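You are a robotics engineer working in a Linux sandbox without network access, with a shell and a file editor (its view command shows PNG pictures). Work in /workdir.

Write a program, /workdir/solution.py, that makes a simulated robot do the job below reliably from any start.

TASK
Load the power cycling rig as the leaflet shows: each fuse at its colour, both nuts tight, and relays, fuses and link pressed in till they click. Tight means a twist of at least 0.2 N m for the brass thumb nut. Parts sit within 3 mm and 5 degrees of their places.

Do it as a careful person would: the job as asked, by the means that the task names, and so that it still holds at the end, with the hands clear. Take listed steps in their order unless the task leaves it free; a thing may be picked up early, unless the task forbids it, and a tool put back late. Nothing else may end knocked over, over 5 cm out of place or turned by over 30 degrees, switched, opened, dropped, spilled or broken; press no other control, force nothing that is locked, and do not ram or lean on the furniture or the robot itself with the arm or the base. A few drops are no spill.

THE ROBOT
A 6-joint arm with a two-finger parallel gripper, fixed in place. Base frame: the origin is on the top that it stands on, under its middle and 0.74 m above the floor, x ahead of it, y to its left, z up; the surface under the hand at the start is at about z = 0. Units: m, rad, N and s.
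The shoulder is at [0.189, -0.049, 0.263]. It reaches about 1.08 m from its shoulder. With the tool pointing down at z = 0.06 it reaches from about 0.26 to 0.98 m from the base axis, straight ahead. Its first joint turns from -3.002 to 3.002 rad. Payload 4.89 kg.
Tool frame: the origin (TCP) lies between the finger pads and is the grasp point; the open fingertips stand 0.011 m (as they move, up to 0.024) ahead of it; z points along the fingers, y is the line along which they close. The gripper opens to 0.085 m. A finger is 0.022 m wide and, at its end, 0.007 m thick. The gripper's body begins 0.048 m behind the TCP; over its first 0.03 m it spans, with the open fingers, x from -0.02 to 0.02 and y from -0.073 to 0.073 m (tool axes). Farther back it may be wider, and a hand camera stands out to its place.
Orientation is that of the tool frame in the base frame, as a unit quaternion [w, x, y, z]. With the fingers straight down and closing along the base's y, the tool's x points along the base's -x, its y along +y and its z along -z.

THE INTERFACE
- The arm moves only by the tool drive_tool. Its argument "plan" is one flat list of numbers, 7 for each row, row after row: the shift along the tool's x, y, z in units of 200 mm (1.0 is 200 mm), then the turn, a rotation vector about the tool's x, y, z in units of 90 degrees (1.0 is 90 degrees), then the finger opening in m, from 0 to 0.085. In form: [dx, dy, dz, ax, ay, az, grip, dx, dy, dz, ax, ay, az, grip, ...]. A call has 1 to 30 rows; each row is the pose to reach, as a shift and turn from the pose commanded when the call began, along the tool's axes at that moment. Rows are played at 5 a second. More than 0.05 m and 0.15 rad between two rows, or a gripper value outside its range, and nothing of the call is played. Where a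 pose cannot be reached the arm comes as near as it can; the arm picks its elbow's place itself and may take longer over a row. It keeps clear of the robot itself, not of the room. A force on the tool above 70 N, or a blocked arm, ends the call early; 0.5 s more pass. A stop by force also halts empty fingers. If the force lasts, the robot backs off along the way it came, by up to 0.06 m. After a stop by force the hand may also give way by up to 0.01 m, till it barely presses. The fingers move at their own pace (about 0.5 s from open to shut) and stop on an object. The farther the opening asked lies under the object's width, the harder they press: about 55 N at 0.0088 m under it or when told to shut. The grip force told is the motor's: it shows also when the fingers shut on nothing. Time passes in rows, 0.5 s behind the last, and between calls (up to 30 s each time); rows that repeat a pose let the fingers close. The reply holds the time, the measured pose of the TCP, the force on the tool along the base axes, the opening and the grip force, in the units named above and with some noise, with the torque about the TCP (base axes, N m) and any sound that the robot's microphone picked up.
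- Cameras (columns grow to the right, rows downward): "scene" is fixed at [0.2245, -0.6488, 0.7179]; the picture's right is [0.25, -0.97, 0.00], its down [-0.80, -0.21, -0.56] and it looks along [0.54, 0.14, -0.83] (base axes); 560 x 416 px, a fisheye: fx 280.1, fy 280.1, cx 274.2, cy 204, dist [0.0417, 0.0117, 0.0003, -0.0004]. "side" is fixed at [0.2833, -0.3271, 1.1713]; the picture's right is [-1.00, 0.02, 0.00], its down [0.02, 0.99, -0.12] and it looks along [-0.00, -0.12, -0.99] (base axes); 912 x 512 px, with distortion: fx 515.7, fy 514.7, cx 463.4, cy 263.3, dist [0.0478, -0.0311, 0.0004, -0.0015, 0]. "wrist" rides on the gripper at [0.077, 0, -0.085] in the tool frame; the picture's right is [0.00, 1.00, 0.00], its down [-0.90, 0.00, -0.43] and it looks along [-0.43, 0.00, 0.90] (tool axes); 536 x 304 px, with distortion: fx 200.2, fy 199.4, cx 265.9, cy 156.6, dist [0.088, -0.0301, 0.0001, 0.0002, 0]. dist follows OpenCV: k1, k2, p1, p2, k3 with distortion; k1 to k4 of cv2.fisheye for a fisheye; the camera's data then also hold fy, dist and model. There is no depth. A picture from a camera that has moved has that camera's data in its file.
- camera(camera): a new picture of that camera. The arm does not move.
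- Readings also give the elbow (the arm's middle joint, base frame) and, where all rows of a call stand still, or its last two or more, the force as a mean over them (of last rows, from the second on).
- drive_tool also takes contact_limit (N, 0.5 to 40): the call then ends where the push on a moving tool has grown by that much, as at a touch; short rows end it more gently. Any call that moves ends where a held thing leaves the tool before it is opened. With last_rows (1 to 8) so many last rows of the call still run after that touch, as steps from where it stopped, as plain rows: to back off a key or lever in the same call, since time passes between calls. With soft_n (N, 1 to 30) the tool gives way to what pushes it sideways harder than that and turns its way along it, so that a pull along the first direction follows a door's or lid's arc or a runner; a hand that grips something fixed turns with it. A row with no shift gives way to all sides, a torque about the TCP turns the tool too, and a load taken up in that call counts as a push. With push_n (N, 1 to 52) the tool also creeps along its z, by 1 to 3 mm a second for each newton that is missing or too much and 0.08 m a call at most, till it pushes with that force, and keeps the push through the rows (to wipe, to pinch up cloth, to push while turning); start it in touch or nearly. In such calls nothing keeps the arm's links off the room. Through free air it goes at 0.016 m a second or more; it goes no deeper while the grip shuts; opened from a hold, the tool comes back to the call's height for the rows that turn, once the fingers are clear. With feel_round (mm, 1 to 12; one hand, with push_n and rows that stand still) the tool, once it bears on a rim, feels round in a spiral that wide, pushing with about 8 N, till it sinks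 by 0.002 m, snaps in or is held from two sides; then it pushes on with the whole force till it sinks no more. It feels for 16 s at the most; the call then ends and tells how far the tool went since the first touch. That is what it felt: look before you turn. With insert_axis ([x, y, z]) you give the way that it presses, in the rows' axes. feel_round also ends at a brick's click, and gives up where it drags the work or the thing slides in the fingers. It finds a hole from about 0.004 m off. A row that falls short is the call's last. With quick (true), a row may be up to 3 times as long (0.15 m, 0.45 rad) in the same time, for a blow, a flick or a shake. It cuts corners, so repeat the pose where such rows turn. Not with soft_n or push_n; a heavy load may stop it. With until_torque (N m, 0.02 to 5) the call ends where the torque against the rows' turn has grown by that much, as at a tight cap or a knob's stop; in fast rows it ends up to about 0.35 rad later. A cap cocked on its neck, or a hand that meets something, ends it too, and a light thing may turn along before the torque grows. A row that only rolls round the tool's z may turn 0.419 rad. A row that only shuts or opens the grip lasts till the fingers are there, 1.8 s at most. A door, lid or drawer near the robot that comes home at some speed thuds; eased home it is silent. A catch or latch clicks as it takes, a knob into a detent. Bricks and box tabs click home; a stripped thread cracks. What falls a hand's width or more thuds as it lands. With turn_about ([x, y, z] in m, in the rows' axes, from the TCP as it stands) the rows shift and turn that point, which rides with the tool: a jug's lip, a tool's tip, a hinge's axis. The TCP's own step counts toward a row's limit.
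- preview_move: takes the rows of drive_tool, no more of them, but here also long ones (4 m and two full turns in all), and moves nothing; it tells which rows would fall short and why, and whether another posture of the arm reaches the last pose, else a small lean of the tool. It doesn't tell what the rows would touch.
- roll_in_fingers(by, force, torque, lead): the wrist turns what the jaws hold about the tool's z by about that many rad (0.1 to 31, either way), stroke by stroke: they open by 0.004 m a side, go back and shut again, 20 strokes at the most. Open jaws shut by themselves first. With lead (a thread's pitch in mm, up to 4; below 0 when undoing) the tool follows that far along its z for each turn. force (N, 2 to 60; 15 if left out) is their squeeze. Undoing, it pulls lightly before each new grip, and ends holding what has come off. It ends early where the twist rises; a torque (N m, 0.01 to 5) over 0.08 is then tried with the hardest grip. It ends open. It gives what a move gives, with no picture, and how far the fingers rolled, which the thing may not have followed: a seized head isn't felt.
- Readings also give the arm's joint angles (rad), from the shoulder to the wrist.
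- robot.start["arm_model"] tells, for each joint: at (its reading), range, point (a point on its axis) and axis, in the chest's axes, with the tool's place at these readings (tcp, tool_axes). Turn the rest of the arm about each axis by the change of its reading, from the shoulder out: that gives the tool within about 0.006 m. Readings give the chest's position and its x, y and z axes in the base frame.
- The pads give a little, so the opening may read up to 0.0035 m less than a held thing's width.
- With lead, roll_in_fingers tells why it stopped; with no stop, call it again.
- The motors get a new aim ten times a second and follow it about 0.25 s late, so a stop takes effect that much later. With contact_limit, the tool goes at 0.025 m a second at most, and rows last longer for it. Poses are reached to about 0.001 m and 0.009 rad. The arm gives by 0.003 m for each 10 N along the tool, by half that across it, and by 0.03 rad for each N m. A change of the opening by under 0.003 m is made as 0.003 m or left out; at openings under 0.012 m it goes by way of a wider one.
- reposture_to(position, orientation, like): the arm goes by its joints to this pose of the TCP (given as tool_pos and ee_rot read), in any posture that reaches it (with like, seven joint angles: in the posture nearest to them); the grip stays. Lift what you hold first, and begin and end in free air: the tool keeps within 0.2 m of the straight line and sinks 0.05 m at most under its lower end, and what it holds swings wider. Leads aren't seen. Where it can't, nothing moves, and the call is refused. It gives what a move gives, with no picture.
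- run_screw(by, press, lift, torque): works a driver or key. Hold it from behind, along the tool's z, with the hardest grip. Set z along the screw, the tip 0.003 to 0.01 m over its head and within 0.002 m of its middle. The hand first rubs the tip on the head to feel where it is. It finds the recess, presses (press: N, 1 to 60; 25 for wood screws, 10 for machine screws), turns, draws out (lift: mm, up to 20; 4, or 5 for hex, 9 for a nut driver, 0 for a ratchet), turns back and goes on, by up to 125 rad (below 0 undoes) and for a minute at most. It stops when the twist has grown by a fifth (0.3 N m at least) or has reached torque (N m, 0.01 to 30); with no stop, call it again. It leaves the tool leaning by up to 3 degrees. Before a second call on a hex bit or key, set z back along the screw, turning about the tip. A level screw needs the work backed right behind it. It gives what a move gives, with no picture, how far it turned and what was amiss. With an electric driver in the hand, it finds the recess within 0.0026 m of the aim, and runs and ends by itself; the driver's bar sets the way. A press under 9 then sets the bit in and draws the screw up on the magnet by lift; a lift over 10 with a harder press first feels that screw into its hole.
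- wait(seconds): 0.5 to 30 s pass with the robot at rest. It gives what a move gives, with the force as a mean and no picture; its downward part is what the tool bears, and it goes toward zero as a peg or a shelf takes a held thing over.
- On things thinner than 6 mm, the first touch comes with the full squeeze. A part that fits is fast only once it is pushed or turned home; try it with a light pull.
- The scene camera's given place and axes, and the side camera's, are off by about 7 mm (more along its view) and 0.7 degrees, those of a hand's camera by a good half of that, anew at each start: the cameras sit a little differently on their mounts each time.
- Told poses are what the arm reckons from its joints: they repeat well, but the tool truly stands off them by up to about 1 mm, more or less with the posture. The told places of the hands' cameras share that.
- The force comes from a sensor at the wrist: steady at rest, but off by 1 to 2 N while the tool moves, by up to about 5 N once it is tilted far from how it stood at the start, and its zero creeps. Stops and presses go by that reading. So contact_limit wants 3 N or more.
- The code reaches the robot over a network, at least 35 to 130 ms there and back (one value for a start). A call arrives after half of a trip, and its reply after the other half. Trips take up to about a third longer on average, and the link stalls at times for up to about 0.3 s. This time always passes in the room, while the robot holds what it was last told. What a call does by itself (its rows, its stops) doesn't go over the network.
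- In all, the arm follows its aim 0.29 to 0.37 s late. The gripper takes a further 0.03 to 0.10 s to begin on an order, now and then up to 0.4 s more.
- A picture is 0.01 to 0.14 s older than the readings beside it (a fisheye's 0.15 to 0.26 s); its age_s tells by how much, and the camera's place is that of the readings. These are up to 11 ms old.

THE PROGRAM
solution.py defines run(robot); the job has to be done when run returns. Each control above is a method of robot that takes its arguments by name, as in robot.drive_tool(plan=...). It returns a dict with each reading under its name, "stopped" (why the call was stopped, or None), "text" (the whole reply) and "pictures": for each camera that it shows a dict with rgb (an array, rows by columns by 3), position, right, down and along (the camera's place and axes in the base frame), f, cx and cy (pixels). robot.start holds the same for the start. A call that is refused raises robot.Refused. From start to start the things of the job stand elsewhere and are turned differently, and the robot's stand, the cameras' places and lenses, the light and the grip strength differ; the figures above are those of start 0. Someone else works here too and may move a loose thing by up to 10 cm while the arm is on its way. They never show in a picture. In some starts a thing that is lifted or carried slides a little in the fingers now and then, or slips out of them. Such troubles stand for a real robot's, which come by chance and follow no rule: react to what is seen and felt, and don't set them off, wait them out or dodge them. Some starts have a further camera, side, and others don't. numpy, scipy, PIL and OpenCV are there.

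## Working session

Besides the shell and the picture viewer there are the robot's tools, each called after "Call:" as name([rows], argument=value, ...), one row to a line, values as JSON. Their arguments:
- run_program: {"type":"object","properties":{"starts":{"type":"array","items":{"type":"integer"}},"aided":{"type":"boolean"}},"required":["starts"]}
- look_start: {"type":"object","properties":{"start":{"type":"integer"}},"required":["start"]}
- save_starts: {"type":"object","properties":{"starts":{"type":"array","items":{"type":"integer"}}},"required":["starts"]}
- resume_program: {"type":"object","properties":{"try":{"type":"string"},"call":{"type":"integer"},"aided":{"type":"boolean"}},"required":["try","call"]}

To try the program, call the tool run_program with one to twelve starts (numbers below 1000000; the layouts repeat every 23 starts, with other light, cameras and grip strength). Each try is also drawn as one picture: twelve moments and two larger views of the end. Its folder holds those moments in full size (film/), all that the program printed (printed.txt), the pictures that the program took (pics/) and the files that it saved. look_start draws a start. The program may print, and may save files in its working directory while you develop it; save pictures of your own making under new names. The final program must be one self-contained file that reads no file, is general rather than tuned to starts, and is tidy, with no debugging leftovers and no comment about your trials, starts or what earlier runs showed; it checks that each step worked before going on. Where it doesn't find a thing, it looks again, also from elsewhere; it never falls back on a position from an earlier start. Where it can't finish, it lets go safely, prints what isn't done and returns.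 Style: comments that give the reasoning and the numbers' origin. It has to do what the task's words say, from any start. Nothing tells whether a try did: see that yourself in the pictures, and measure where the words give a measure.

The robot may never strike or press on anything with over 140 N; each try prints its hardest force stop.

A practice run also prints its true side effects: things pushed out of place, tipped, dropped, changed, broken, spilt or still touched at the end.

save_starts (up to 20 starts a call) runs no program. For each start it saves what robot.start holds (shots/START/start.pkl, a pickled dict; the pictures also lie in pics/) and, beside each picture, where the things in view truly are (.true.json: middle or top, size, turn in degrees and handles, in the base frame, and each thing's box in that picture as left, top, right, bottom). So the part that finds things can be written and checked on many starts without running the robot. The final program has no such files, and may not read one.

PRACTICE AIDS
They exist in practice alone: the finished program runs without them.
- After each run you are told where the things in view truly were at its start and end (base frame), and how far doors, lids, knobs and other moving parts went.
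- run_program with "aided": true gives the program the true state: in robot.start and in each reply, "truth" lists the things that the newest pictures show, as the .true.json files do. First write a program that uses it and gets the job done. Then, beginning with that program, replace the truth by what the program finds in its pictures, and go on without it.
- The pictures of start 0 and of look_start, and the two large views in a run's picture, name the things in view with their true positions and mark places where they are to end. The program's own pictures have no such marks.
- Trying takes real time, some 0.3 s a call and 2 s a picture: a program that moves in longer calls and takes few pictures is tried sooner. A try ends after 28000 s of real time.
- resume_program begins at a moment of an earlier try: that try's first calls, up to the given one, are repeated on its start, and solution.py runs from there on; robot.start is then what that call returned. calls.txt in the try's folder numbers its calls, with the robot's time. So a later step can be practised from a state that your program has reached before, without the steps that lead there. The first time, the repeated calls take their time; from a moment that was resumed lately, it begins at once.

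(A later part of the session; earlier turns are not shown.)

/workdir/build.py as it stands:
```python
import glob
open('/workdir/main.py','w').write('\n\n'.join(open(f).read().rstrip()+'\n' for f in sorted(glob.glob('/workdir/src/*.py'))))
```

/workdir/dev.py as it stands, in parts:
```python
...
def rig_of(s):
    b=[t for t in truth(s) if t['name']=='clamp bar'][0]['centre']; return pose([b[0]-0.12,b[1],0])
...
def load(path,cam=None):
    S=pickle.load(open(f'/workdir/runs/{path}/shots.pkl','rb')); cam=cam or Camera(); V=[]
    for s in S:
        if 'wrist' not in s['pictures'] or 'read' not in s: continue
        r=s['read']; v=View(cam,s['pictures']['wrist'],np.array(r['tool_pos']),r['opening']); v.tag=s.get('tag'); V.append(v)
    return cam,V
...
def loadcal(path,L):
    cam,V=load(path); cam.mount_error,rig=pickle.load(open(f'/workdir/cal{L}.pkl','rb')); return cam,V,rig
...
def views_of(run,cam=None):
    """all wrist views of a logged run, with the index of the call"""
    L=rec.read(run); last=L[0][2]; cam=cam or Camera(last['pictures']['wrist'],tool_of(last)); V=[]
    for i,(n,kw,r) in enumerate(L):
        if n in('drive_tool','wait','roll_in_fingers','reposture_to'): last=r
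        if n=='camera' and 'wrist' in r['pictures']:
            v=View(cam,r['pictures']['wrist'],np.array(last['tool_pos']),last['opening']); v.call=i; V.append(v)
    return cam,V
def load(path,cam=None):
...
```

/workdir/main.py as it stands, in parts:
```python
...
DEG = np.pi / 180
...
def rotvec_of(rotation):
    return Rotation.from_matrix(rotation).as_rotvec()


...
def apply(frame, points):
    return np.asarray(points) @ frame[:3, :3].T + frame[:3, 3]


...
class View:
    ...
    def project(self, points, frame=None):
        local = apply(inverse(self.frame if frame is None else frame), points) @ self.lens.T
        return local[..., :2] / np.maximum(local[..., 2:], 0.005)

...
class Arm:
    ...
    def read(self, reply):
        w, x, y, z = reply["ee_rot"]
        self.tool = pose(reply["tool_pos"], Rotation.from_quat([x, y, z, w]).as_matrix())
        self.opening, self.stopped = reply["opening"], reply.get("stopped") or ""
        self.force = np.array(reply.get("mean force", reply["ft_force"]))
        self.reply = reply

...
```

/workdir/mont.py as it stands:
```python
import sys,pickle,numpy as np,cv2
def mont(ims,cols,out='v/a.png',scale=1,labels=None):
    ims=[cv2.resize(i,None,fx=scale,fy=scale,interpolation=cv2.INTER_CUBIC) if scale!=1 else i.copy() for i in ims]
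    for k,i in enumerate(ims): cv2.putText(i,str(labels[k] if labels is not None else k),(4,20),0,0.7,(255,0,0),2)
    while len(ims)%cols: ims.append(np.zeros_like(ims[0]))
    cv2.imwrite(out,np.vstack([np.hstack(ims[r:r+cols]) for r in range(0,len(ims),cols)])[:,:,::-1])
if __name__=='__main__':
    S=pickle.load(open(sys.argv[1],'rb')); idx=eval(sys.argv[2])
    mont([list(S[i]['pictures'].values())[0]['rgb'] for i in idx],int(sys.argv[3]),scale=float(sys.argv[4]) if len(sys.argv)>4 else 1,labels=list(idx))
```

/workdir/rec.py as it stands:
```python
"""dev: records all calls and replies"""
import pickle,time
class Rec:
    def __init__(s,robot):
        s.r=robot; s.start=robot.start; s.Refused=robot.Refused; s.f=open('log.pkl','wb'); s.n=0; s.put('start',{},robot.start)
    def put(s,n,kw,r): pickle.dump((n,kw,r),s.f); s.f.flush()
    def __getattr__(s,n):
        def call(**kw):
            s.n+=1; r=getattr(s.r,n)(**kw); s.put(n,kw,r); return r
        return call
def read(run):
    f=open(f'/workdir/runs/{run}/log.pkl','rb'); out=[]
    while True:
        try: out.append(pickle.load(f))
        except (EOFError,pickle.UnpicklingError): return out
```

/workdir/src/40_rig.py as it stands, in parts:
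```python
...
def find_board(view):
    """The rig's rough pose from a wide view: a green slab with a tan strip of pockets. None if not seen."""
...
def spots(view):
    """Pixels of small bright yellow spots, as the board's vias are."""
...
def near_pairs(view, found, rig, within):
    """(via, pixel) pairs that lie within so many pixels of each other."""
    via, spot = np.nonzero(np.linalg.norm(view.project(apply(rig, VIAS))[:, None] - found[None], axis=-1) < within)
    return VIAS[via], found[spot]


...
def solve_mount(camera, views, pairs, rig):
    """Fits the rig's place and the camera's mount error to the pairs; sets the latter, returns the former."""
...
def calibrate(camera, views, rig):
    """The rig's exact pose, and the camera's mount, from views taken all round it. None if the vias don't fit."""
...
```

Call:
run_program(starts=[25,33])

```text
start 25: the program ran to its end; ended at 34 s after 50 calls; force stops 0; side effects: none; picture: runs/014_start25/film.png
truly, at the start (base frame, m): test module middle [0.449, -0.682, 0.012], turned 88.0 degrees; heat sink middle [0.435, -0.74, 0.019], turned -94.0 degrees; test module middle [0.419, -0.446, 0.015], turned 180.0 degrees; heat sink middle [0.257, -0.743, 0.019], turned 19.0 degrees; test module middle [0.356, -0.809, 0.015], turned 76.0 degrees; heat sink middle [0.274, -0.822, 0.019], turned -87.0 degrees; test module middle [0.318, -0.728, 0.015], turned -162.0 degrees; heat sink middle [0.434, -0.861, 0.019], turned -175.0 degrees; clamp bar middle [0.364, -0.49, 0.021], turned 90.0 degrees; plug-in relay middle [0.345, -0.312, 0.026], turned 90.0 degrees; orange fuse middle [0.402, -0.198, 0.026], turned 90.0 degrees; plug-in relay middle [0.289, -0.239, 0.016], turned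 176.0 degrees; yellow fuse middle [0.406, -0.36, 0.013], turned -163.0 degrees; plug-in relay middle [0.289, -0.172, 0.016], turned -178.0 degrees; red fuse middle [0.402, -0.141, 0.026], turned 90.0 degrees; plug-in relay middle [0.264, -0.139, 0.016], turned -86.0 degrees
truly, at the end (base frame, m): test module middle [0.449, -0.682, 0.012], turned 88.0 degrees; heat sink middle [0.435, -0.74, 0.019], turned -94.0 degrees; test module middle [0.419, -0.446, 0.015], turned 180.0 degrees; heat sink middle [0.257, -0.743, 0.019], turned 19.0 degrees; test module middle [0.356, -0.809, 0.015], turned 76.0 degrees; heat sink middle [0.274, -0.822, 0.019], turned -87.0 degrees; test module middle [0.318, -0.728, 0.015], turned -162.0 degrees; heat sink middle [0.434, -0.861, 0.019], turned -175.0 degrees; clamp bar middle [0.364, -0.49, 0.021], turned 90.0 degrees; plug-in relay middle [0.345, -0.312, 0.026], turned 90.0 degrees; orange fuse middle [0.402, -0.198, 0.026], turned 90.0 degrees; plug-in relay middle [0.289, -0.239, 0.016], turned 176.0 degrees; yellow fuse middle [0.406, -0.36, 0.013], turned -163.0 degrees; plug-in relay middle [0.289, -0.172, 0.016], turned -178.0 degrees; red fuse middle [0.402, -0.141, 0.026], turned 90.0 degrees; plug-in relay middle [0.264, -0.139, 0.016], turned -86.0 degrees
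4 11 rig [ 0.2449 -0.4898  0.    ] 33.7 83.67666125297546

start 33: the program ran to its end; ended at 38 s after 50 calls; force stops 0; side effects: none; picture: runs/014_start33/film.png
truly, at the start (base frame, m): test module middle [0.186, -0.901, 0.015], turned 126.0 degrees; heat sink middle [0.326, -0.714, 0.019], turned 66.0 degrees; test module middle [0.397, -0.748, 0.013], turned -147.0 degrees; heat sink middle [0.271, -0.732, 0.019], turned 14.0 degrees; test module middle [0.183, -0.754, 0.015], turned -180.0 degrees; heat sink middle [0.273, -0.8, 0.019], turned -45.0 degrees; test module middle [0.398, -0.933, 0.011], turned -174.0 degrees; heat sink middle [0.388, -0.848, 0.019], turned -55.0 degrees; clamp bar middle [0.314, -0.54, 0.021], turned 90.0 degrees; plug-in relay middle [0.295, -0.362, 0.026], turned 90.0 degrees; orange fuse middle [0.332, -0.217, 0.013], turned 112.0 degrees; plug-in relay middle [0.254, -0.341, 0.016], turned 165.0 degrees; yellow fuse middle [0.381, -0.396, 0.013], turned 154.0 degrees; plug-in relay middle [0.218, -0.275, 0.016], turned -86.0 degrees; red fuse middle [0.313, -0.156, 0.011], turned -132.0 degrees; plug-in relay middle [0.23, -0.182, 0.016], turned -156.0 degrees
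truly, at the end (base frame, m): test module middle [0.186, -0.901, 0.015], turned 126.0 degrees; heat sink middle [0.326, -0.714, 0.019], turned 66.0 degrees; test module middle [0.397, -0.748, 0.013], turned -147.0 degrees; heat sink middle [0.271, -0.732, 0.019], turned 14.0 degrees; test module middle [0.183, -0.754, 0.015], turned -180.0 degrees; heat sink middle [0.273, -0.8, 0.019], turned -45.0 degrees; test module middle [0.398, -0.933, 0.011], turned -174.0 degrees; heat sink middle [0.388, -0.848, 0.019], turned -55.0 degrees; clamp bar middle [0.314, -0.54, 0.021], turned 90.0 degrees; plug-in relay middle [0.295, -0.362, 0.026], turned 90.0 degrees; orange fuse middle [0.332, -0.217, 0.013], turned 112.0 degrees; plug-in relay middle [0.254, -0.341, 0.016], turned 165.0 degrees; yellow fuse middle [0.381, -0.396, 0.013], turned 154.0 degrees; plug-in relay middle [0.218, -0.275, 0.016], turned -86.0 degrees; red fuse middle [0.313, -0.156, 0.011], turned -132.0 degrees; plug-in relay middle [0.23, -0.182, 0.016], turned -156.0 degrees
4 11 rig [ 0.1951 -0.54    0.0003] 37.7 93.93267750740051
```

Call:
run_program(starts=[23,24,26,27,28,29,30,31,32,34,35,37])

```text
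start 23: the program ran to its end; ended at 36 s after 50 calls; force stops 0; side effects: none; picture: runs/015_start23/film.png
truly, at the start (base frame, m): test module middle [0.255, -0.777, 0.015], turned -100.0 degrees; heat sink middle [0.269, -0.682, 0.019], turned 45.0 degrees; test module middle [0.317, -0.624, 0.015], turned 83.0 degrees; heat sink middle [0.308, -0.762, 0.019], turned 80.0 degrees; test module middle [0.451, -0.59, 0.013], turned 46.0 degrees; heat sink middle [0.45, -0.727, 0.017], turned 171.0 degrees; test module middle [0.365, -0.757, 0.015], turned 109.0 degrees; heat sink middle [0.444, -0.642, 0.018], turned -174.0 degrees; clamp bar middle [0.364, -0.44, 0.021], turned 90.0 degrees; plug-in relay middle [0.295, -0.276, 0.016], turned -165.0 degrees; orange fuse middle [0.38, -0.107, 0.013], turned 176.0 degrees; plug-in relay middle [0.267, -0.187, 0.016], turned -45.0 degrees; yellow fuse middle [0.429, -0.245, 0.013], turned -54.0 degrees; plug-in relay middle [0.278, -0.146, 0.016], turned -82.0 degrees; red fuse middle [0.367, -0.05, 0.01], turned -161.0 degrees; plug-in relay middle [0.316, -0.08, 0.016], turned -141.0 degrees
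truly, at the end (base frame, m): test module middle [0.255, -0.777, 0.015], turned -100.0 degrees; heat sink middle [0.269, -0.682, 0.019], turned 45.0 degrees; test module middle [0.317, -0.624, 0.015], turned 83.0 degrees; heat sink middle [0.308, -0.762, 0.019], turned 80.0 degrees; test module middle [0.451, -0.59, 0.013], turned 46.0 degrees; heat sink middle [0.45, -0.727, 0.017], turned 171.0 degrees; test module middle [0.365, -0.757, 0.015], turned 109.0 degrees; heat sink middle [0.444, -0.642, 0.018], turned -174.0 degrees; clamp bar middle [0.364, -0.44, 0.021], turned 90.0 degrees; plug-in relay middle [0.295, -0.276, 0.016], turned -165.0 degrees; orange fuse middle [0.38, -0.107, 0.013], turned 176.0 degrees; plug-in relay middle [0.267, -0.187, 0.016], turned -45.0 degrees; yellow fuse middle [0.429, -0.245, 0.013], turned -54.0 degrees; plug-in relay middle [0.278, -0.146, 0.016], turned -82.0 degrees; red fuse middle [0.367, -0.05, 0.01], turned -161.0 degrees; plug-in relay middle [0.316, -0.08, 0.016], turned -141.0 degrees
4 11 rig [ 0.2448 -0.4401  0.    ] 35.7 78.75034499168396

start 24: the program ran to its end; ended at 38 s after 50 calls; force stops 0; side effects: none; picture: runs/015_start24/film.png
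truly, at the start (base frame, m): test module middle [0.505, -0.794, 0.015], turned -105.0 degrees; heat sink middle [0.538, -0.562, 0.019], turned 1.0 degrees; test module middle [0.377, -0.85, 0.015], turned -107.0 degrees; heat sink middle [0.523, -0.706, 0.019], turned -141.0 degrees; test module middle [0.358, -0.929, 0.013], turned -69.0 degrees; heat sink middle [0.456, -0.899, 0.019], turned -73.0 degrees; test module middle [0.339, -0.718, 0.015], turned -53.0 degrees; heat sink middle [0.537, -0.871, 0.019], turned -175.0 degrees; clamp bar middle [0.463, -0.54, 0.021], turned 90.0 degrees; plug-in relay middle [0.375, -0.361, 0.016], turned 179.0 degrees; orange fuse middle [0.524, -0.211, 0.012], turned 128.0 degrees; plug-in relay middle [0.446, -0.334, 0.016], turned -104.0 degrees; yellow fuse middle [0.549, -0.373, 0.01], turned 63.0 degrees; plug-in relay middle [0.472, -0.248, 0.016], turned 167.0 degrees; red fuse middle [0.502, -0.149, 0.01], turned 157.0 degrees; plug-in relay middle [0.407, -0.188, 0.016], turned 157.0 degrees
truly, at the end (base frame, m): test module middle [0.505, -0.794, 0.015], turned -105.0 degrees; heat sink middle [0.538, -0.562, 0.019], turned 1.0 degrees; test module middle [0.377, -0.85, 0.015], turned -107.0 degrees; heat sink middle [0.523, -0.706, 0.019], turned -141.0 degrees; test module middle [0.358, -0.929, 0.013], turned -69.0 degrees; heat sink middle [0.456, -0.899, 0.019], turned -73.0 degrees; test module middle [0.339, -0.718, 0.015], turned -53.0 degrees; heat sink middle [0.537, -0.871, 0.019], turned -175.0 degrees; clamp bar middle [0.463, -0.54, 0.021], turned 90.0 degrees; plug-in relay middle [0.375, -0.361, 0.016], turned 179.0 degrees; orange fuse middle [0.524, -0.211, 0.012], turned 128.0 degrees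; plug-in relay middle [0.446, -0.334, 0.016], turned -104.0 degrees; yellow fuse middle [0.549, -0.373, 0.01], turned 63.0 degrees; plug-in relay middle [0.472, -0.248, 0.016], turned 167.0 degrees; red fuse middle [0.502, -0.149, 0.01], turned 157.0 degrees; plug-in relay middle [0.407, -0.188, 0.016], turned 157.0 degrees
4 11 rig [ 0.3441 -0.5399  0.0001] 38.0 84.88382601737976

start 26: the program ran to its end; ended at 37 s after 50 calls; force stops 0; side effects: none; picture: runs/015_start26/film.png
truly, at the start (base frame, m): test module middle [0.503, -0.778, 0.012], turned -165.0 degrees; heat sink middle [0.284, -0.797, 0.019], turned -72.0 degrees; test module middle [0.314, -0.7, 0.015], turned -74.0 degrees; heat sink middle [0.4, -0.838, 0.019], turned -105.0 degrees; test module middle [0.332, -0.806, 0.015], turned -88.0 degrees; heat sink middle [0.313, -0.869, 0.019], turned 51.0 degrees; test module middle [0.474, -0.545, 0.015], turned 33.0 degrees; heat sink middle [0.437, -0.774, 0.019], turned 70.0 degrees; clamp bar middle [0.414, -0.49, 0.021], turned 90.0 degrees; plug-in relay middle [0.351, -0.302, 0.016], turned 37.0 degrees; orange fuse middle [0.475, -0.223, 0.013], turned 113.0 degrees; plug-in relay middle [0.411, -0.279, 0.016], turned 114.0 degrees; yellow fuse middle [0.452, -0.312, 0.026], turned 90.0 degrees; plug-in relay middle [0.363, -0.229, 0.016], turned -35.0 degrees; red fuse middle [0.484, -0.176, 0.013], turned -35.0 degrees; plug-in relay middle [0.422, -0.139, 0.016], turned 32.0 degrees
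truly, at the end (base frame, m): test module middle [0.503, -0.778, 0.012], turned -165.0 degrees; heat sink middle [0.284, -0.797, 0.019], turned -72.0 degrees; test module middle [0.314, -0.7, 0.015], turned -74.0 degrees; heat sink middle [0.4, -0.838, 0.019], turned -105.0 degrees; test module middle [0.332, -0.806, 0.015], turned -88.0 degrees; heat sink middle [0.313, -0.869, 0.019], turned 51.0 degrees; test module middle [0.474, -0.545, 0.015], turned 33.0 degrees; heat sink middle [0.437, -0.774, 0.019], turned 70.0 degrees; clamp bar middle [0.414, -0.49, 0.021], turned 90.0 degrees; plug-in relay middle [0.351, -0.302, 0.016], turned 37.0 degrees; orange fuse middle [0.475, -0.223, 0.013], turned 113.0 degrees; plug-in relay middle [0.411, -0.279, 0.016], turned 114.0 degrees; yellow fuse middle [0.452, -0.312, 0.026], turned 90.0 degrees; plug-in relay middle [0.363, -0.229, 0.016], turned -35.0 degrees; red fuse middle [0.484, -0.176, 0.013], turned -35.0 degrees; plug-in relay middle [0.422, -0.139, 0.016], turned 32.0 degrees
4 11 rig [ 0.2946 -0.4899  0.    ] 37.2 79.36062359809875

start 27: the program ran to its end; ended at 35 s after 50 calls; force stops 0; side effects: none; picture: runs/015_start27/film.png
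truly, at the start (base frame, m): test module middle [0.333, -0.672, 0.015], turned 171.0 degrees; heat sink middle [0.468, -0.541, 0.019], turned 147.0 degrees; test module middle [0.429, -0.698, 0.015], turned -4.0 degrees; heat sink middle [0.476, -0.434, 0.019], turned 19.0 degrees; test module middle [0.296, -0.75, 0.015], turned 148.0 degrees; heat sink middle [0.324, -0.602, 0.019], turned 172.0 degrees; test module middle [0.487, -0.727, 0.015], turned 103.0 degrees; heat sink middle [0.411, -0.566, 0.019], turned 96.0 degrees; clamp bar middle [0.414, -0.39, 0.021], turned 90.0 degrees; plug-in relay middle [0.327, -0.196, 0.016], turned -107.0 degrees; orange fuse middle [0.501, -0.072, 0.009], turned 28.0 degrees; plug-in relay middle [0.362, -0.15, 0.016], turned -79.0 degrees; yellow fuse middle [0.418, -0.192, 0.013], turned 27.0 degrees; plug-in relay middle [0.365, -0.084, 0.016], turned 110.0 degrees; red fuse middle [0.452, -0.041, 0.026], turned 90.0 degrees; plug-in relay middle [0.311, -0.018, 0.016], turned 95.0 degrees
truly, at the end (base frame, m): test module middle [0.333, -0.672, 0.015], turned 171.0 degrees; heat sink middle [0.468, -0.541, 0.019], turned 147.0 degrees; test module middle [0.429, -0.698, 0.015], turned -4.0 degrees; heat sink middle [0.476, -0.434, 0.019], turned 19.0 degrees; test module middle [0.296, -0.75, 0.015], turned 148.0 degrees; heat sink middle [0.324, -0.602, 0.019], turned 172.0 degrees; test module middle [0.487, -0.727, 0.015], turned 103.0 degrees; heat sink middle [0.411, -0.566, 0.019], turned 96.0 degrees; clamp bar middle [0.414, -0.39, 0.021], turned 90.0 degrees; plug-in relay middle [0.327, -0.196, 0.016], turned -107.0 degrees; orange fuse middle [0.501, -0.072, 0.009], turned 28.0 degrees; plug-in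 relay middle [0.362, -0.15, 0.016], turned -79.0 degrees; yellow fuse middle [0.418, -0.192, 0.013], turned 27.0 degrees; plug-in relay middle [0.365, -0.084, 0.016], turned 110.0 degrees; red fuse middle [0.452, -0.041, 0.026], turned 90.0 degrees; plug-in relay middle [0.311, -0.018, 0.016], turned 95.0 degrees
4 11 rig [ 0.2951 -0.39    0.0001] 34.8 78.34132289886475

start 28: the program ran to its end; ended at 36 s after 50 calls; force stops 0; side effects: none; picture: runs/015_start28/film.png
truly, at the start (base frame, m): test module middle [0.344, -0.879, 0.015], turned -66.0 degrees; heat sink middle [0.367, -0.792, 0.019], turned -114.0 degrees; test module middle [0.376, -0.725, 0.015], turned -88.0 degrees; heat sink middle [0.432, -0.775, 0.019], turned 180.0 degrees; test module middle [0.478, -0.861, 0.015], turned -126.0 degrees; heat sink middle [0.509, -0.741, 0.019], turned 63.0 degrees; test module middle [0.549, -0.918, 0.013], turned 167.0 degrees; heat sink middle [0.426, -0.926, 0.018], turned -97.0 degrees; clamp bar middle [0.464, -0.54, 0.021], turned 90.0 degrees; plug-in relay middle [0.407, -0.372, 0.016], turned -118.0 degrees; orange fuse middle [0.531, -0.222, 0.012], turned 73.0 degrees; plug-in relay middle [0.395, -0.275, 0.016], turned -121.0 degrees; yellow fuse middle [0.525, -0.355, 0.012], turned -2.0 degrees; plug-in relay middle [0.445, -0.248, 0.026], turned 90.0 degrees; red fuse middle [0.527, -0.157, 0.012], turned 134.0 degrees; plug-in relay middle [0.381, -0.147, 0.012], turned 118.0 degrees
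truly, at the end (base frame, m): test module middle [0.344, -0.879, 0.015], turned -66.0 degrees; heat sink middle [0.367, -0.792, 0.019], turned -114.0 degrees; test module middle [0.376, -0.725, 0.015], turned -88.0 degrees; heat sink middle [0.432, -0.775, 0.019], turned 180.0 degrees; test module middle [0.478, -0.861, 0.015], turned -126.0 degrees; heat sink middle [0.509, -0.741, 0.019], turned 63.0 degrees; test module middle [0.549, -0.918, 0.013], turned 167.0 degrees; heat sink middle [0.426, -0.926, 0.018], turned -97.0 degrees; clamp bar middle [0.464, -0.54, 0.021], turned 90.0 degrees; plug-in relay middle [0.407, -0.372, 0.016], turned -118.0 degrees; orange fuse middle [0.531, -0.222, 0.012], turned 73.0 degrees; plug-in relay middle [0.395, -0.275, 0.016], turned -121.0 degrees; yellow fuse middle [0.525, -0.355, 0.012], turned -2.0 degrees; plug-in relay middle [0.445, -0.248, 0.026], turned 90.0 degrees; red fuse middle [0.527, -0.157, 0.012], turned 134.0 degrees; plug-in relay middle [0.381, -0.147, 0.012], turned 118.0 degrees
4 11 rig [ 0.3448 -0.5397  0.    ] 35.6 76.19007468223572

start 29: the program ran to its end; ended at 36 s after 50 calls; force stops 0; side effects: none; picture: runs/015_start29/film.png
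truly, at the start (base frame, m): test module middle [0.476, -0.751, 0.015], turned -103.0 degrees; heat sink middle [0.385, -0.768, 0.019], turned 81.0 degrees; test module middle [0.312, -0.793, 0.015], turned -101.0 degrees; heat sink middle [0.32, -0.737, 0.019], turned 35.0 degrees; test module middle [0.38, -0.889, 0.015], turned 62.0 degrees; heat sink middle [0.323, -0.896, 0.019], turned 93.0 degrees; test module middle [0.464, -0.924, 0.014], turned 33.0 degrees; heat sink middle [0.484, -0.671, 0.019], turned 4.0 degrees; clamp bar middle [0.414, -0.54, 0.021], turned 90.0 degrees; plug-in relay middle [0.333, -0.337, 0.016], turned 39.0 degrees; orange fuse middle [0.452, -0.248, 0.026], turned 90.0 degrees; plug-in relay middle [0.381, -0.274, 0.016], turned -104.0 degrees; yellow fuse middle [0.422, -0.365, 0.013], turned -8.0 degrees; plug-in relay middle [0.342, -0.251, 0.016], turned -135.0 degrees; red fuse middle [0.434, -0.148, 0.008], turned -155.0 degrees; plug-in relay middle [0.371, -0.195, 0.016], turned 172.0 degrees
truly, at the end (base frame, m): test module middle [0.476, -0.751, 0.015], turned -103.0 degrees; heat sink middle [0.385, -0.768, 0.019], turned 81.0 degrees; test module middle [0.312, -0.793, 0.015], turned -101.0 degrees; heat sink middle [0.32, -0.737, 0.019], turned 35.0 degrees; test module middle [0.38, -0.889, 0.015], turned 62.0 degrees; heat sink middle [0.323, -0.896, 0.019], turned 93.0 degrees; test module middle [0.464, -0.924, 0.014], turned 33.0 degrees; heat sink middle [0.484, -0.671, 0.019], turned 4.0 degrees; clamp bar middle [0.414, -0.54, 0.021], turned 90.0 degrees; plug-in relay middle [0.333, -0.337, 0.016], turned 39.0 degrees; orange fuse middle [0.452, -0.248, 0.026], turned 90.0 degrees; plug-in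 relay middle [0.381, -0.274, 0.016], turned -104.0 degrees; yellow fuse middle [0.422, -0.365, 0.013], turned -8.0 degrees; plug-in relay middle [0.342, -0.251, 0.016], turned -135.0 degrees; red fuse middle [0.434, -0.148, 0.008], turned -155.0 degrees; plug-in relay middle [0.371, -0.195, 0.016], turned 172.0 degrees
4 11 rig [ 0.2958 -0.5403  0.0002] 35.5 76.13305687904358

start 30: the program ran to its end; ended at 37 s after 50 calls; force stops 0; side effects: none; picture: runs/015_start30/film.png
truly, at the start (base frame, m): test module middle [0.238, -0.731, 0.015], turned -143.0 degrees; heat sink middle [0.403, -0.732, 0.019], turned 53.0 degrees; test module middle [0.241, -0.632, 0.015], turned -15.0 degrees; heat sink middle [0.414, -0.539, 0.019], turned 36.0 degrees; test module middle [0.278, -0.562, 0.015], turned -8.0 degrees; heat sink middle [0.307, -0.659, 0.019], turned 91.0 degrees; test module middle [0.334, -0.784, 0.011], turned -6.0 degrees; heat sink middle [0.373, -0.603, 0.019], turned -165.0 degrees; clamp bar middle [0.364, -0.39, 0.021], turned 90.0 degrees; plug-in relay middle [0.282, -0.193, 0.016], turned 159.0 degrees; orange fuse middle [0.452, -0.078, 0.009], turned 32.0 degrees; plug-in relay middle [0.345, -0.155, 0.026], turned 90.0 degrees; yellow fuse middle [0.423, -0.201, 0.013], turned -176.0 degrees; plug-in relay middle [0.373, -0.109, 0.016], turned -80.0 degrees; red fuse middle [0.402, -0.041, 0.026], turned 90.0 degrees; plug-in relay middle [0.267, -0.019, 0.016], turned -4.0 degrees
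truly, at the end (base frame, m): test module middle [0.238, -0.731, 0.015], turned -143.0 degrees; heat sink middle [0.403, -0.732, 0.019], turned 53.0 degrees; test module middle [0.241, -0.632, 0.015], turned -15.0 degrees; heat sink middle [0.414, -0.539, 0.019], turned 36.0 degrees; test module middle [0.278, -0.562, 0.015], turned -8.0 degrees; heat sink middle [0.307, -0.659, 0.019], turned 91.0 degrees; test module middle [0.334, -0.784, 0.011], turned -6.0 degrees; heat sink middle [0.373, -0.603, 0.019], turned -165.0 degrees; clamp bar middle [0.364, -0.39, 0.021], turned 90.0 degrees; plug-in relay middle [0.282, -0.193, 0.016], turned 159.0 degrees; orange fuse middle [0.452, -0.078, 0.009], turned 32.0 degrees; plug-in relay middle [0.345, -0.155, 0.026], turned 90.0 degrees; yellow fuse middle [0.423, -0.201, 0.013], turned -176.0 degrees; plug-in relay middle [0.373, -0.109, 0.016], turned -80.0 degrees; red fuse middle [0.402, -0.041, 0.026], turned 90.0 degrees; plug-in relay middle [0.267, -0.019, 0.016], turned -4.0 degrees
4 11 rig [ 0.2452 -0.3893  0.0003] 37.0 82.49492192268372

start 31: the program ran to its end; ended at 41 s after 50 calls; force stops 0; side effects: none; picture: runs/015_start31/film.png
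truly, at the start (base frame, m): test module middle [0.453, -0.576, 0.012], turned 6.0 degrees; heat sink middle [0.329, -0.729, 0.019], turned 84.0 degrees; test module middle [0.256, -0.691, 0.015], turned -144.0 degrees; heat sink middle [0.396, -0.654, 0.019], turned 143.0 degrees; test module middle [0.418, -0.753, 0.015], turned -37.0 degrees; heat sink middle [0.237, -0.624, 0.019], turned 156.0 degrees; test module middle [0.429, -0.819, 0.015], turned -15.0 degrees; heat sink middle [0.318, -0.816, 0.019], turned 138.0 degrees; clamp bar middle [0.364, -0.44, 0.021], turned 90.0 degrees; plug-in relay middle [0.345, -0.262, 0.026], turned 90.0 degrees; orange fuse middle [0.402, -0.148, 0.026], turned 90.0 degrees; plug-in relay middle [0.299, -0.236, 0.016], turned 150.0 degrees; yellow fuse middle [0.432, -0.263, 0.013], turned -160.0 degrees; plug-in relay middle [0.287, -0.118, 0.016], turned -32.0 degrees; red fuse middle [0.435, -0.036, 0.005], turned -3.0 degrees; plug-in relay middle [0.318, -0.088, 0.016], turned -55.0 degrees
truly, at the end (base frame, m): test module middle [0.453, -0.576, 0.012], turned 6.0 degrees; heat sink middle [0.329, -0.729, 0.019], turned 84.0 degrees; test module middle [0.256, -0.691, 0.015], turned -144.0 degrees; heat sink middle [0.396, -0.654, 0.019], turned 143.0 degrees; test module middle [0.418, -0.753, 0.015], turned -37.0 degrees; heat sink middle [0.237, -0.624, 0.019], turned 156.0 degrees; test module middle [0.429, -0.819, 0.015], turned -15.0 degrees; heat sink middle [0.318, -0.816, 0.019], turned 138.0 degrees; clamp bar middle [0.364, -0.44, 0.021], turned 90.0 degrees; plug-in relay middle [0.345, -0.262, 0.026], turned 90.0 degrees; orange fuse middle [0.402, -0.148, 0.026], turned 90.0 degrees;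 plug-in relay middle [0.299, -0.236, 0.016], turned 150.0 degrees; yellow fuse middle [0.432, -0.263, 0.013], turned -160.0 degrees; plug-in relay middle [0.287, -0.118, 0.016], turned -32.0 degrees; red fuse middle [0.435, -0.036, 0.005], turned -3.0 degrees; plug-in relay middle [0.318, -0.088, 0.016], turned -55.0 degrees
4 11 rig [ 0.2452 -0.44   -0.0001] 40.4 86.47211790084839

start 32: the program ran to its end; ended at 35 s after 50 calls; force stops 0; side effects: none; picture: runs/015_start32/film.png
truly, at the start (base frame, m): test module middle [0.317, -0.669, 0.015], turned -163.0 degrees; heat sink middle [0.361, -0.761, 0.019], turned 67.0 degrees; test module middle [0.384, -0.66, 0.015], turned -137.0 degrees; heat sink middle [0.385, -0.828, 0.017], turned 138.0 degrees; test module middle [0.42, -0.731, 0.015], turned -114.0 degrees; heat sink middle [0.453, -0.625, 0.019], turned -122.0 degrees; test module middle [0.475, -0.7, 0.015], turned 59.0 degrees; heat sink middle [0.285, -0.747, 0.019], turned 52.0 degrees; clamp bar middle [0.414, -0.44, 0.021], turned 90.0 degrees; plug-in relay middle [0.329, -0.244, 0.016], turned 166.0 degrees; orange fuse middle [0.452, -0.148, 0.026], turned 90.0 degrees; plug-in relay middle [0.372, -0.199, 0.016], turned -7.0 degrees; yellow fuse middle [0.461, -0.34, 0.013], turned 123.0 degrees; plug-in relay middle [0.344, -0.158, 0.016], turned 33.0 degrees; red fuse middle [0.452, -0.091, 0.026], turned 90.0 degrees; plug-in relay middle [0.337, -0.081, 0.016], turned -24.0 degrees
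truly, at the end (base frame, m): test module middle [0.317, -0.669, 0.015], turned -163.0 degrees; heat sink middle [0.361, -0.761, 0.019], turned 67.0 degrees; test module middle [0.384, -0.66, 0.015], turned -137.0 degrees; heat sink middle [0.385, -0.828, 0.017], turned 138.0 degrees; test module middle [0.42, -0.731, 0.015], turned -114.0 degrees; heat sink middle [0.453, -0.625, 0.019], turned -122.0 degrees; test module middle [0.475, -0.7, 0.015], turned 59.0 degrees; heat sink middle [0.285, -0.747, 0.019], turned 52.0 degrees; clamp bar middle [0.414, -0.44, 0.021], turned 90.0 degrees; plug-in relay middle [0.329, -0.244, 0.016], turned 166.0 degrees; orange fuse middle [0.452, -0.148, 0.026], turned 90.0 degrees; plug-in relay middle [0.372, -0.199, 0.016], turned -7.0 degrees; yellow fuse middle [0.461, -0.34, 0.013], turned 123.0 degrees; plug-in relay middle [0.344, -0.158, 0.016], turned 33.0 degrees; red fuse middle [0.452, -0.091, 0.026], turned 90.0 degrees; plug-in relay middle [0.337, -0.081, 0.016], turned -24.0 degrees
4 11 rig [ 0.2944 -0.4406 -0.0002] 35.1 75.49523663520813

start 34: the program ran to its end; ended at 36 s after 50 calls; force stops 0; side effects: none; picture: runs/015_start34/film.png
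truly, at the start (base frame, m): test module middle [0.429, -0.731, 0.015], turned 127.0 degrees; heat sink middle [0.256, -0.693, 0.019], turned 4.0 degrees; test module middle [0.377, -0.716, 0.015], turned 100.0 degrees; heat sink middle [0.264, -0.763, 0.019], turned 55.0 degrees; test module middle [0.402, -0.782, 0.015], turned 180.0 degrees; heat sink middle [0.332, -0.782, 0.019], turned 180.0 degrees; test module middle [0.237, -0.858, 0.015], turned 119.0 degrees; heat sink middle [0.297, -0.829, 0.019], turned 85.0 degrees; clamp bar middle [0.364, -0.49, 0.021], turned 90.0 degrees; plug-in relay middle [0.308, -0.309, 0.016], turned 25.0 degrees; orange fuse middle [0.447, -0.203, 0.008], turned 90.0 degrees; plug-in relay middle [0.375, -0.253, 0.016], turned 1.0 degrees; yellow fuse middle [0.409, -0.352, 0.013], turned 106.0 degrees; plug-in relay middle [0.29, -0.207, 0.016], turned -8.0 degrees; red fuse middle [0.404, -0.099, 0.009], turned 55.0 degrees; plug-in relay middle [0.348, -0.11, 0.016], turned 93.0 degrees
truly, at the end (base frame, m): test module middle [0.429, -0.731, 0.015], turned 127.0 degrees; heat sink middle [0.256, -0.693, 0.019], turned 4.0 degrees; test module middle [0.377, -0.716, 0.015], turned 100.0 degrees; heat sink middle [0.264, -0.763, 0.019], turned 55.0 degrees; test module middle [0.402, -0.782, 0.015], turned 180.0 degrees; heat sink middle [0.332, -0.782, 0.019], turned 180.0 degrees; test module middle [0.237, -0.858, 0.015], turned 119.0 degrees; heat sink middle [0.297, -0.829, 0.019], turned 85.0 degrees; clamp bar middle [0.364, -0.49, 0.021], turned 90.0 degrees; plug-in relay middle [0.308, -0.309, 0.016], turned 25.0 degrees; orange fuse middle [0.447, -0.203, 0.008], turned 90.0 degrees; plug-in relay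 middle [0.375, -0.253, 0.016], turned 1.0 degrees; yellow fuse middle [0.409, -0.352, 0.013], turned 106.0 degrees; plug-in relay middle [0.29, -0.207, 0.016], turned -8.0 degrees; red fuse middle [0.404, -0.099, 0.009], turned 55.0 degrees; plug-in relay middle [0.348, -0.11, 0.016], turned 93.0 degrees
4 11 rig [ 0.2449 -0.4896 -0.0001] 36.4 83.68247103691101

start 35: the program ran to its end; ended at 36 s after 50 calls; force stops 0; side effects: none; picture: runs/015_start35/film.png
truly, at the start (base frame, m): test module middle [0.453, -0.668, 0.012], turned -33.0 degrees; heat sink middle [0.315, -0.668, 0.019], turned 69.0 degrees; test module middle [0.425, -0.751, 0.015], turned -8.0 degrees; heat sink middle [0.255, -0.759, 0.019], turned -180.0 degrees; test module middle [0.363, -0.777, 0.015], turned -14.0 degrees; heat sink middle [0.266, -0.711, 0.019], turned 82.0 degrees; test module middle [0.263, -0.878, 0.013], turned -109.0 degrees; heat sink middle [0.448, -0.834, 0.017], turned 132.0 degrees; clamp bar middle [0.364, -0.49, 0.021], turned 90.0 degrees; plug-in relay middle [0.262, -0.311, 0.016], turned 15.0 degrees; orange fuse middle [0.402, -0.198, 0.026], turned 90.0 degrees; plug-in relay middle [0.345, -0.255, 0.026], turned 90.0 degrees; yellow fuse middle [0.406, -0.368, 0.013], turned -135.0 degrees; plug-in relay middle [0.314, -0.196, 0.016], turned 90.0 degrees; red fuse middle [0.428, -0.118, 0.013], turned -120.0 degrees; plug-in relay middle [0.266, -0.155, 0.016], turned 109.0 degrees
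truly, at the end (base frame, m): test module middle [0.453, -0.668, 0.012], turned -33.0 degrees; heat sink middle [0.315, -0.668, 0.019], turned 69.0 degrees; test module middle [0.425, -0.751, 0.015], turned -8.0 degrees; heat sink middle [0.255, -0.759, 0.019], turned -180.0 degrees; test module middle [0.363, -0.777, 0.015], turned -14.0 degrees; heat sink middle [0.266, -0.711, 0.019], turned 82.0 degrees; test module middle [0.263, -0.878, 0.013], turned -109.0 degrees; heat sink middle [0.448, -0.834, 0.017], turned 132.0 degrees; clamp bar middle [0.364, -0.49, 0.021], turned 90.0 degrees; plug-in relay middle [0.262, -0.311, 0.016], turned 15.0 degrees; orange fuse middle [0.402, -0.198, 0.026], turned 90.0 degrees; plug-in relay middle [0.345, -0.255, 0.026], turned 90.0 degrees; yellow fuse middle [0.406, -0.368, 0.013], turned -135.0 degrees; plug-in relay middle [0.314, -0.196, 0.016], turned 90.0 degrees; red fuse middle [0.428, -0.118, 0.013], turned -120.0 degrees; plug-in relay middle [0.266, -0.155, 0.016], turned 109.0 degrees
4 11 rig [ 0.2453 -0.4904 -0.0005] 36.4 83.12217211723328

start 37: the program ran to its end; ended at 36 s after 50 calls; force stops 0; side effects: none; picture: runs/015_start37/film.png
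truly, at the start (base frame, m): test module middle [0.473, -0.85, 0.015], turned -1.0 degrees; heat sink middle [0.432, -0.718, 0.019], turned 180.0 degrees; test module middle [0.551, -0.677, 0.011], turned 90.0 degrees; heat sink middle [0.468, -0.91, 0.019], turned 70.0 degrees; test module middle [0.36, -0.806, 0.015], turned -166.0 degrees; heat sink middle [0.343, -0.741, 0.019], turned 57.0 degrees; test module middle [0.538, -0.846, 0.015], turned -107.0 degrees; heat sink middle [0.341, -0.915, 0.019], turned -168.0 degrees; clamp bar middle [0.464, -0.54, 0.021], turned 90.0 degrees; plug-in relay middle [0.445, -0.362, 0.026], turned 90.0 degrees; orange fuse middle [0.481, -0.253, 0.012], turned 177.0 degrees; plug-in relay middle [0.445, -0.305, 0.026], turned 90.0 degrees; yellow fuse middle [0.479, -0.386, 0.012], turned 139.0 degrees; plug-in relay middle [0.396, -0.242, 0.016], turned 101.0 degrees; red fuse middle [0.48, -0.151, 0.009], turned -43.0 degrees; plug-in relay middle [0.418, -0.144, 0.008], turned -81.0 degrees
truly, at the end (base frame, m): test module middle [0.473, -0.85, 0.015], turned -1.0 degrees; heat sink middle [0.432, -0.718, 0.019], turned 180.0 degrees; test module middle [0.551, -0.677, 0.011], turned 90.0 degrees; heat sink middle [0.468, -0.91, 0.019], turned 70.0 degrees; test module middle [0.36, -0.806, 0.015], turned -166.0 degrees; heat sink middle [0.343, -0.741, 0.019], turned 57.0 degrees; test module middle [0.538, -0.846, 0.015], turned -107.0 degrees; heat sink middle [0.341, -0.915, 0.019], turned -168.0 degrees; clamp bar middle [0.464, -0.54, 0.021], turned 90.0 degrees; plug-in relay middle [0.445, -0.362, 0.026], turned 90.0 degrees; orange fuse middle [0.481, -0.253, 0.012], turned 177.0 degrees; plug-in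 relay middle [0.445, -0.305, 0.026], turned 90.0 degrees; yellow fuse middle [0.479, -0.386, 0.012], turned 139.0 degrees; plug-in relay middle [0.396, -0.242, 0.016], turned 101.0 degrees; red fuse middle [0.48, -0.151, 0.009], turned -43.0 degrees; plug-in relay middle [0.418, -0.144, 0.008], turned -81.0 degrees
4 11 rig [ 0.3445 -0.5402 -0.0004] 35.9 78.9803557395935
```

```bash
cd /workdir; cat t3.py; echo ------; cat t1.py | head -30; echo -----; cat geo.py; cat rect.py | head -20
```

```text
from dev import *
def white(v,rig):
    P=plane_grid(rig,np.arange(-110,190,6)*MM,np.arange(-370,370,6)*MM,MAT_TOP).reshape(-1,3)
    uv=v.project(P); c=sample(v.rgb,uv)[sample(v.free,uv)>0]; l=c.sum(1)
    c=c[(l>np.percentile(l,50))&(l<np.percentile(l,85))]
    return np.median(c,0)
def hsv(c,w):
    return cv2.cvtColor((c/w*0.8*np.array([1,0.98,0.88])).astype(np.float32)[None],cv2.COLOR_RGB2HSV)[0]
ims=[]
for L in (0,5,13,15):
    cam,V,rig=loadcal(f'008_start{L}',L)
    print(L,[white(v,rig).round().astype(int).tolist() for v in V[5::2]])
    for k in (8,6,14):
        v=V[k]; w=white(v,rig); n=np.clip(v.rgb/w*0.8*np.array([1,0.98,0.88]),0,1).astype(np.float32)
        ims.append((n*255).astype(np.uint8)[:230])
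mont(ims,3)
------
from dev import *
import main
ims=[]
for L in (0,5,13,15):
  for hs in (1,1e-5):
    main.HEIGHT_SPREAD=hs
    cam,V=load(f'008_start{L}')
    t=time.time(); rig=calibrate(cam,V[1:5],find_board(V[0]))
    F=[spots(v) for v in V[1:]]
    for w in (2.5,1.5):
        rig=solve_mount(cam,V[1:],[near_pairs(v,f,rig,w) for v,f in zip(V[1:],F)],rig)
    print(L,(rig[:3,3]-rig_of(L)[:3,3])*1000,(rotvec_of(rig[:3,:3])/DEG)[2].round(2),cam.mount_error*1000,round(time.time()-t,1))
    o=[]
    for v in V[1:]:
        a,b=near_pairs(v,spots(v),rig,2); g=v.project(apply(rig,a))-b
        if len(a)>15:o.append((len(a),*g.mean(0).round(2).tolist(),g.std(0).mean().round(2).item()))
    print('   ',o)
    if hs==1:
        pickle.dump((cam.mount_error,rig),open(f'cal{L}.pkl','wb'))
        v=V[9]; im=big(v,4)
        for b in hand_boxes(v.opening)[:2]:
            P=np.array(list(itertools.product(*b.T)))
            for i,j in itertools.combinations(range(8),2):
                if (P[i]!=P[j]).sum()==1: dots(im,v.project(apply(v.tool,np.linspace(P[i],P[j],25))),4)
        ims.append(im[700:1130,560:1640])
mont(ims,2,scale=0.85)
-----
"""dev: fit model dimensions"""
from dev import *
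def fitdims(make,p0,items,free=None,prior=1.0,reaches=(4,3,2,2,1.5,1.5),blockers=Solids(),movable=True):
    # make(p)->(edges, boxes); items: list of [frame, views]
    names=list(p0); p=dict(p0); free=free or names
    for reach in reaches:
        E,B=make(p); own=Solids([(pose(),B)])
        dE=[]
        for n in free:
            for h in (1e-4,-1e-4):
                q=dict(p); q[n]+=h; E2=make(q)[0]
                if len(E2)==len(E): break
            dE.append((E2[:,:3]-E[:,:3])/h)
        dE=np.stack(dE,1).reshape(len(E),-1); N=len(free); M=N+6*len(items)
        H=np.zeros((M,M)); g=np.zeros(M); al=[]
        for k,it in enumerate(items):
            for v in it[1]:
                import main
                X=np.hstack([E,dE]); keep={}
                def tracer(f,e,a):
                    if e=='return': keep['e']=f.f_locals['edges']
                    return tracer
                sys.setprofile(lambda f,e,a: keep.__setitem__('e',f.f_locals['edges']) if e=='return' and f.f_code.co_name=='edge_pulls' else None)
                d,w,J=edge_pulls(X,own,it[0],v,blockers,reach); sys.setprofile(None)
                if not len(d): continue
                Jp=np.einsum('nkj,nj->nk',keep['e'][:,12:].reshape(len(d),N,3),J[:,:3])
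                A=np.zeros((len(d),M)); A[:,:N]=Jp; A[:,N+6*k:N+6*k+6]=J*movable
                w=w/(1+(d/(0.3*reach))**2)**2; H+=A.T@(A*w[:,None]); g+=A.T@(w*d); al.append(d[w>0.3])
        H+=np.diag([1/prior**2]*N+[1e4,1e4,1e4,10,10,10]*len(items))
        x=np.linalg.solve(H,g)
        for n,dx in zip(free,x): p[n]+=dx
        for k,it in enumerate(items): it[0]=nudged(it[0],x[N+6*k:N+6*k+6])
    print({n:round(float(p[n]),2) for n in free},'rms',np.concatenate(al).std().round(2),len(np.concatenate(al)))
    return p
def bx(boxes,pitch=2*MM): return np.array([e for b in boxes for e in box_edges(b,pitch)]),boxes
def overlay(v,frame,E,B,k=4,size=60,blockers=Solids()):
    im=big(v,k); eye=apply(inverse(frame),v.frame[:3,3]); s=eye-E[:,:3]
    E=E[np.maximum((s*E[:,6:9]).sum(1),(s*E[:,9:12]).sum(1))>0]; E=E[~Solids([(pose(),B)]).hide(E[:,:3],eye)]
    dots(im,v.project(apply(frame,E[:,:3])),k,r=0.9)
    c=v.project(frame[:3,3])*k
    return cv2.getRectSubPix(im,(size*k,size*k),tuple(map(float,c)))
def sees(V,p,maxd=0.3,m=25):
    o=[v for v in V if np.linalg.norm(v.frame[:3,3]-p)<maxd and sample(cv2.erode(v.free,np.ones((m,m)),borderValue=0),v.project(p[None]))[0]>0]
    return sorted(o,key=lambda v:np.linalg.norm(v.frame[:3,3]-p))
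def tpose(t):
    return pose(t['centre'],yawed(t['yaw']*DEG)@turn([t['tilt']*DEG,0,0]))
import pickle,json,numpy as np,cv2
from mont import mont
def proj(c,P):
    R=np.array([c['right'],c['down'],c['along']]); X=(P-c['position'])@R.T
    x=X[...,0]/X[...,2]; y=X[...,1]/X[...,2]; k1,k2,p1,p2,k3=c['dist']; r=x*x+y*y; s=1+k1*r+k2*r*r+k3*r**3
    return np.stack([c['f']*(x*s+2*p1*x*y+p2*(r+2*x*x))+c['cx'],c['fy']*(y*s+p1*(r+2*y*y)+2*p2*x*y)+c['cy']],-1)
def truth(s):
    T={}
    for c in ['side','scene','wrist']:
        for t in json.load(open(f'/workdir/shots/{s}/pics/000_{c}.true.json'))['things']:
            T[(t['name'],tuple(t['centre']))]=t
    return list(T.values())
if __name__=='__main__':
    ims=[]
    for s in range(23):
        d=pickle.load(open(f'shots/{s}/start.pkl','rb')); c=d['pictures']['side']
        T=truth(s); b=[t for t in T if t['name']=='clamp bar'][0]['centre']
        r=[np.hypot(*t['centre'][:2]) for t in T]; print(s,b,round(min(r),3),round(max(r),3),np.round(np.min([t['centre'] for t in T],0)-b,3)[:2],np.round(np.max([t['centre'] for t in T],0)-b,3)[:2])
        X,Y=np.meshgrid(np.arange(-0.25,0.14,0.0014),np.arange(-0.44,0.44,0.0014),indexing='ij')
        uv=proj(c,np.stack([X+b[0],Y+b[1],0*X+0.018],-1)).astype(np.float32)
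```

```bash
cd /workdir; python3 - <<'E'
p='src/40_rig.py'; s=open(p).read()
s+='''

def refine_mount(camera, views, rig):
    """More views tell the rig's turn from the camera's roll, and the camera's shift from its tilt."""
    found = [spots(view) for view in views]
    for within in (2.5, 1.5):
        rig = solve_mount(camera, views, [near_pairs(view, pixels, rig, within) for view, pixels in zip(views, found)],
                          rig)
    return rig
'''
open(p,'w').write(s)
E
python3 build.py
cat >> dev.py <<'E'
import os,glob
SETS={s:f'015_start{s}' for s in (23,24,26,27,28,29,30,31,32,34,35,37)}; SETS.update({25:'014_start25',33:'014_start33'})
def dataset(s):
    """camera, [overview, 4 cal, 11 survey], rig"""
    if s<23: return loadcal(f'008_start{s}',s)
    cam,V=views_of(SETS[s]); f=f'/workdir/cal{s}.pkl'
    if not os.path.exists(f):
        rig=calibrate(cam,V[1:5],find_board(V[0])); rig=refine_mount(cam,V[1:],rig); pickle.dump((cam.mount_error,rig),open(f,'wb'))
    cam.mount_error,rig=pickle.load(open(f,'rb')); return cam,V,rig
ALL=[0,5,13,15]+sorted(SETS)
E
cat > t10.py <<'E'
from dev import *
for s in ALL:
    t=time.time(); cam,V,rig=dataset(s); o=[]
    for v in V[1:]:
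        a,b=near_pairs(v,spots(v),rig,2); g=v.project(apply(rig,a))-b
        if len(a)>15:o.append(np.linalg.norm(g.mean(0)))
    print(s,np.round((rig[:3,3]-rig_of(s%23)[:3,3])*1000,1),(rotvec_of(rig[:3,:3])/DEG)[2].round(2),np.round(cam.mount_error[:3]*1000,1),np.round(cam.mount_error[3:]/DEG,2),len(o),np.round(max(o),2),round(time.time()-t,1))
E
python3 t10.py
```

```text
0 [ 0.6 -0.  -0.3] -0.05 [-3.3  4.2 -3.5] [ 0.29 -0.26 -0.01] 7 0.55 0.5
5 [ 1.1  0.1 -0.3] 0.0 [ 3.9 -0.7 -4.2] [-0.25  0.14 -0.05] 10 0.68 0.5
13 [ 0.4 -0.5 -0.8] -0.07 [-1.   1.1 -1.2] [-0.01  0.11 -0.05] 8 0.47 0.5
15 [ 0.9  0.2 -0.7] 0.03 [-5.2  0.3  2.8] [-0.07  0.1  -0.54] 7 0.96 0.5
23 [ 0.9 -0.2 -0.1] -0.05 [-2.2 -0.8 -1.5] [-0.08  0.18  0.23] 7 0.23 3.5
24 [0.1 0.1 0.1] -0.02 [ 1.   0.9 -3.7] [-0.09 -0.16 -0.45] 10 0.19 3.5
25 [0.8 0.1 0.1] -0.02 [  3.6  -2.8 -11.8] [-0.25 -0.11 -0.04] 8 0.17 3.9
26 [ 0.6  0.1 -0. ] -0.08 [-3.6  5.6 -1.3] [ 0.29 -0.25  0.31] 8 0.26 3.7
27 [ 1.  -0.   0.1] -0.0 [ 1.9 -1.1 -3.7] [0.06 0.58 0.27] 7 0.16 3.6
28 [0.7 0.3 0.3] -0.05 [ 3.4 -0.3 -6.8] [-0.35  0.   -0.13] 10 0.38 2.8
29 [ 1.7 -0.3  0.3] 0.0 [ 2.6 -0.5  3.4] [-0.38 -0.26 -0.04] 8 0.24 3.4
30 [1.2 0.7 0.4] 0.06 [ 3.5 -1.9  1.8] [-0.07 -0.01  0.01] 7 0.29 2.5
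31 [ 1.2 -0.  -0.1] 0.0 [-3.9 -0.8  2.9] [ 0.05 -0.27 -0.1 ] 7 0.24 3.4
32 [ 0.4 -0.6 -0.1] -0.11 [ 2.9 -0.2 -0.4] [-0.02  0.08  0.08] 8 0.22 3.1
33 [ 1.2 -0.   0.2] -0.03 [ 0.2  9.6 -7.2] [ 0.2  -0.13  0.15] 8 0.3 2.7
34 [0.8 0.4 0.1] -0.06 [-3.1  2.2 -5.4] [-0.44  0.29  0.2 ] 7 0.21 2.5
35 [ 1.3 -0.4 -0.6] 0.02 [ 0.7  4.3 -0.6] [-0.06  0.32  0.22] 7 0.16 2.7
37 [ 0.4 -0.1 -0.3] -0.07 [-1.   3.6  5.1] [-0.   -0.16 -0.04] 10 0.28 2.5
```

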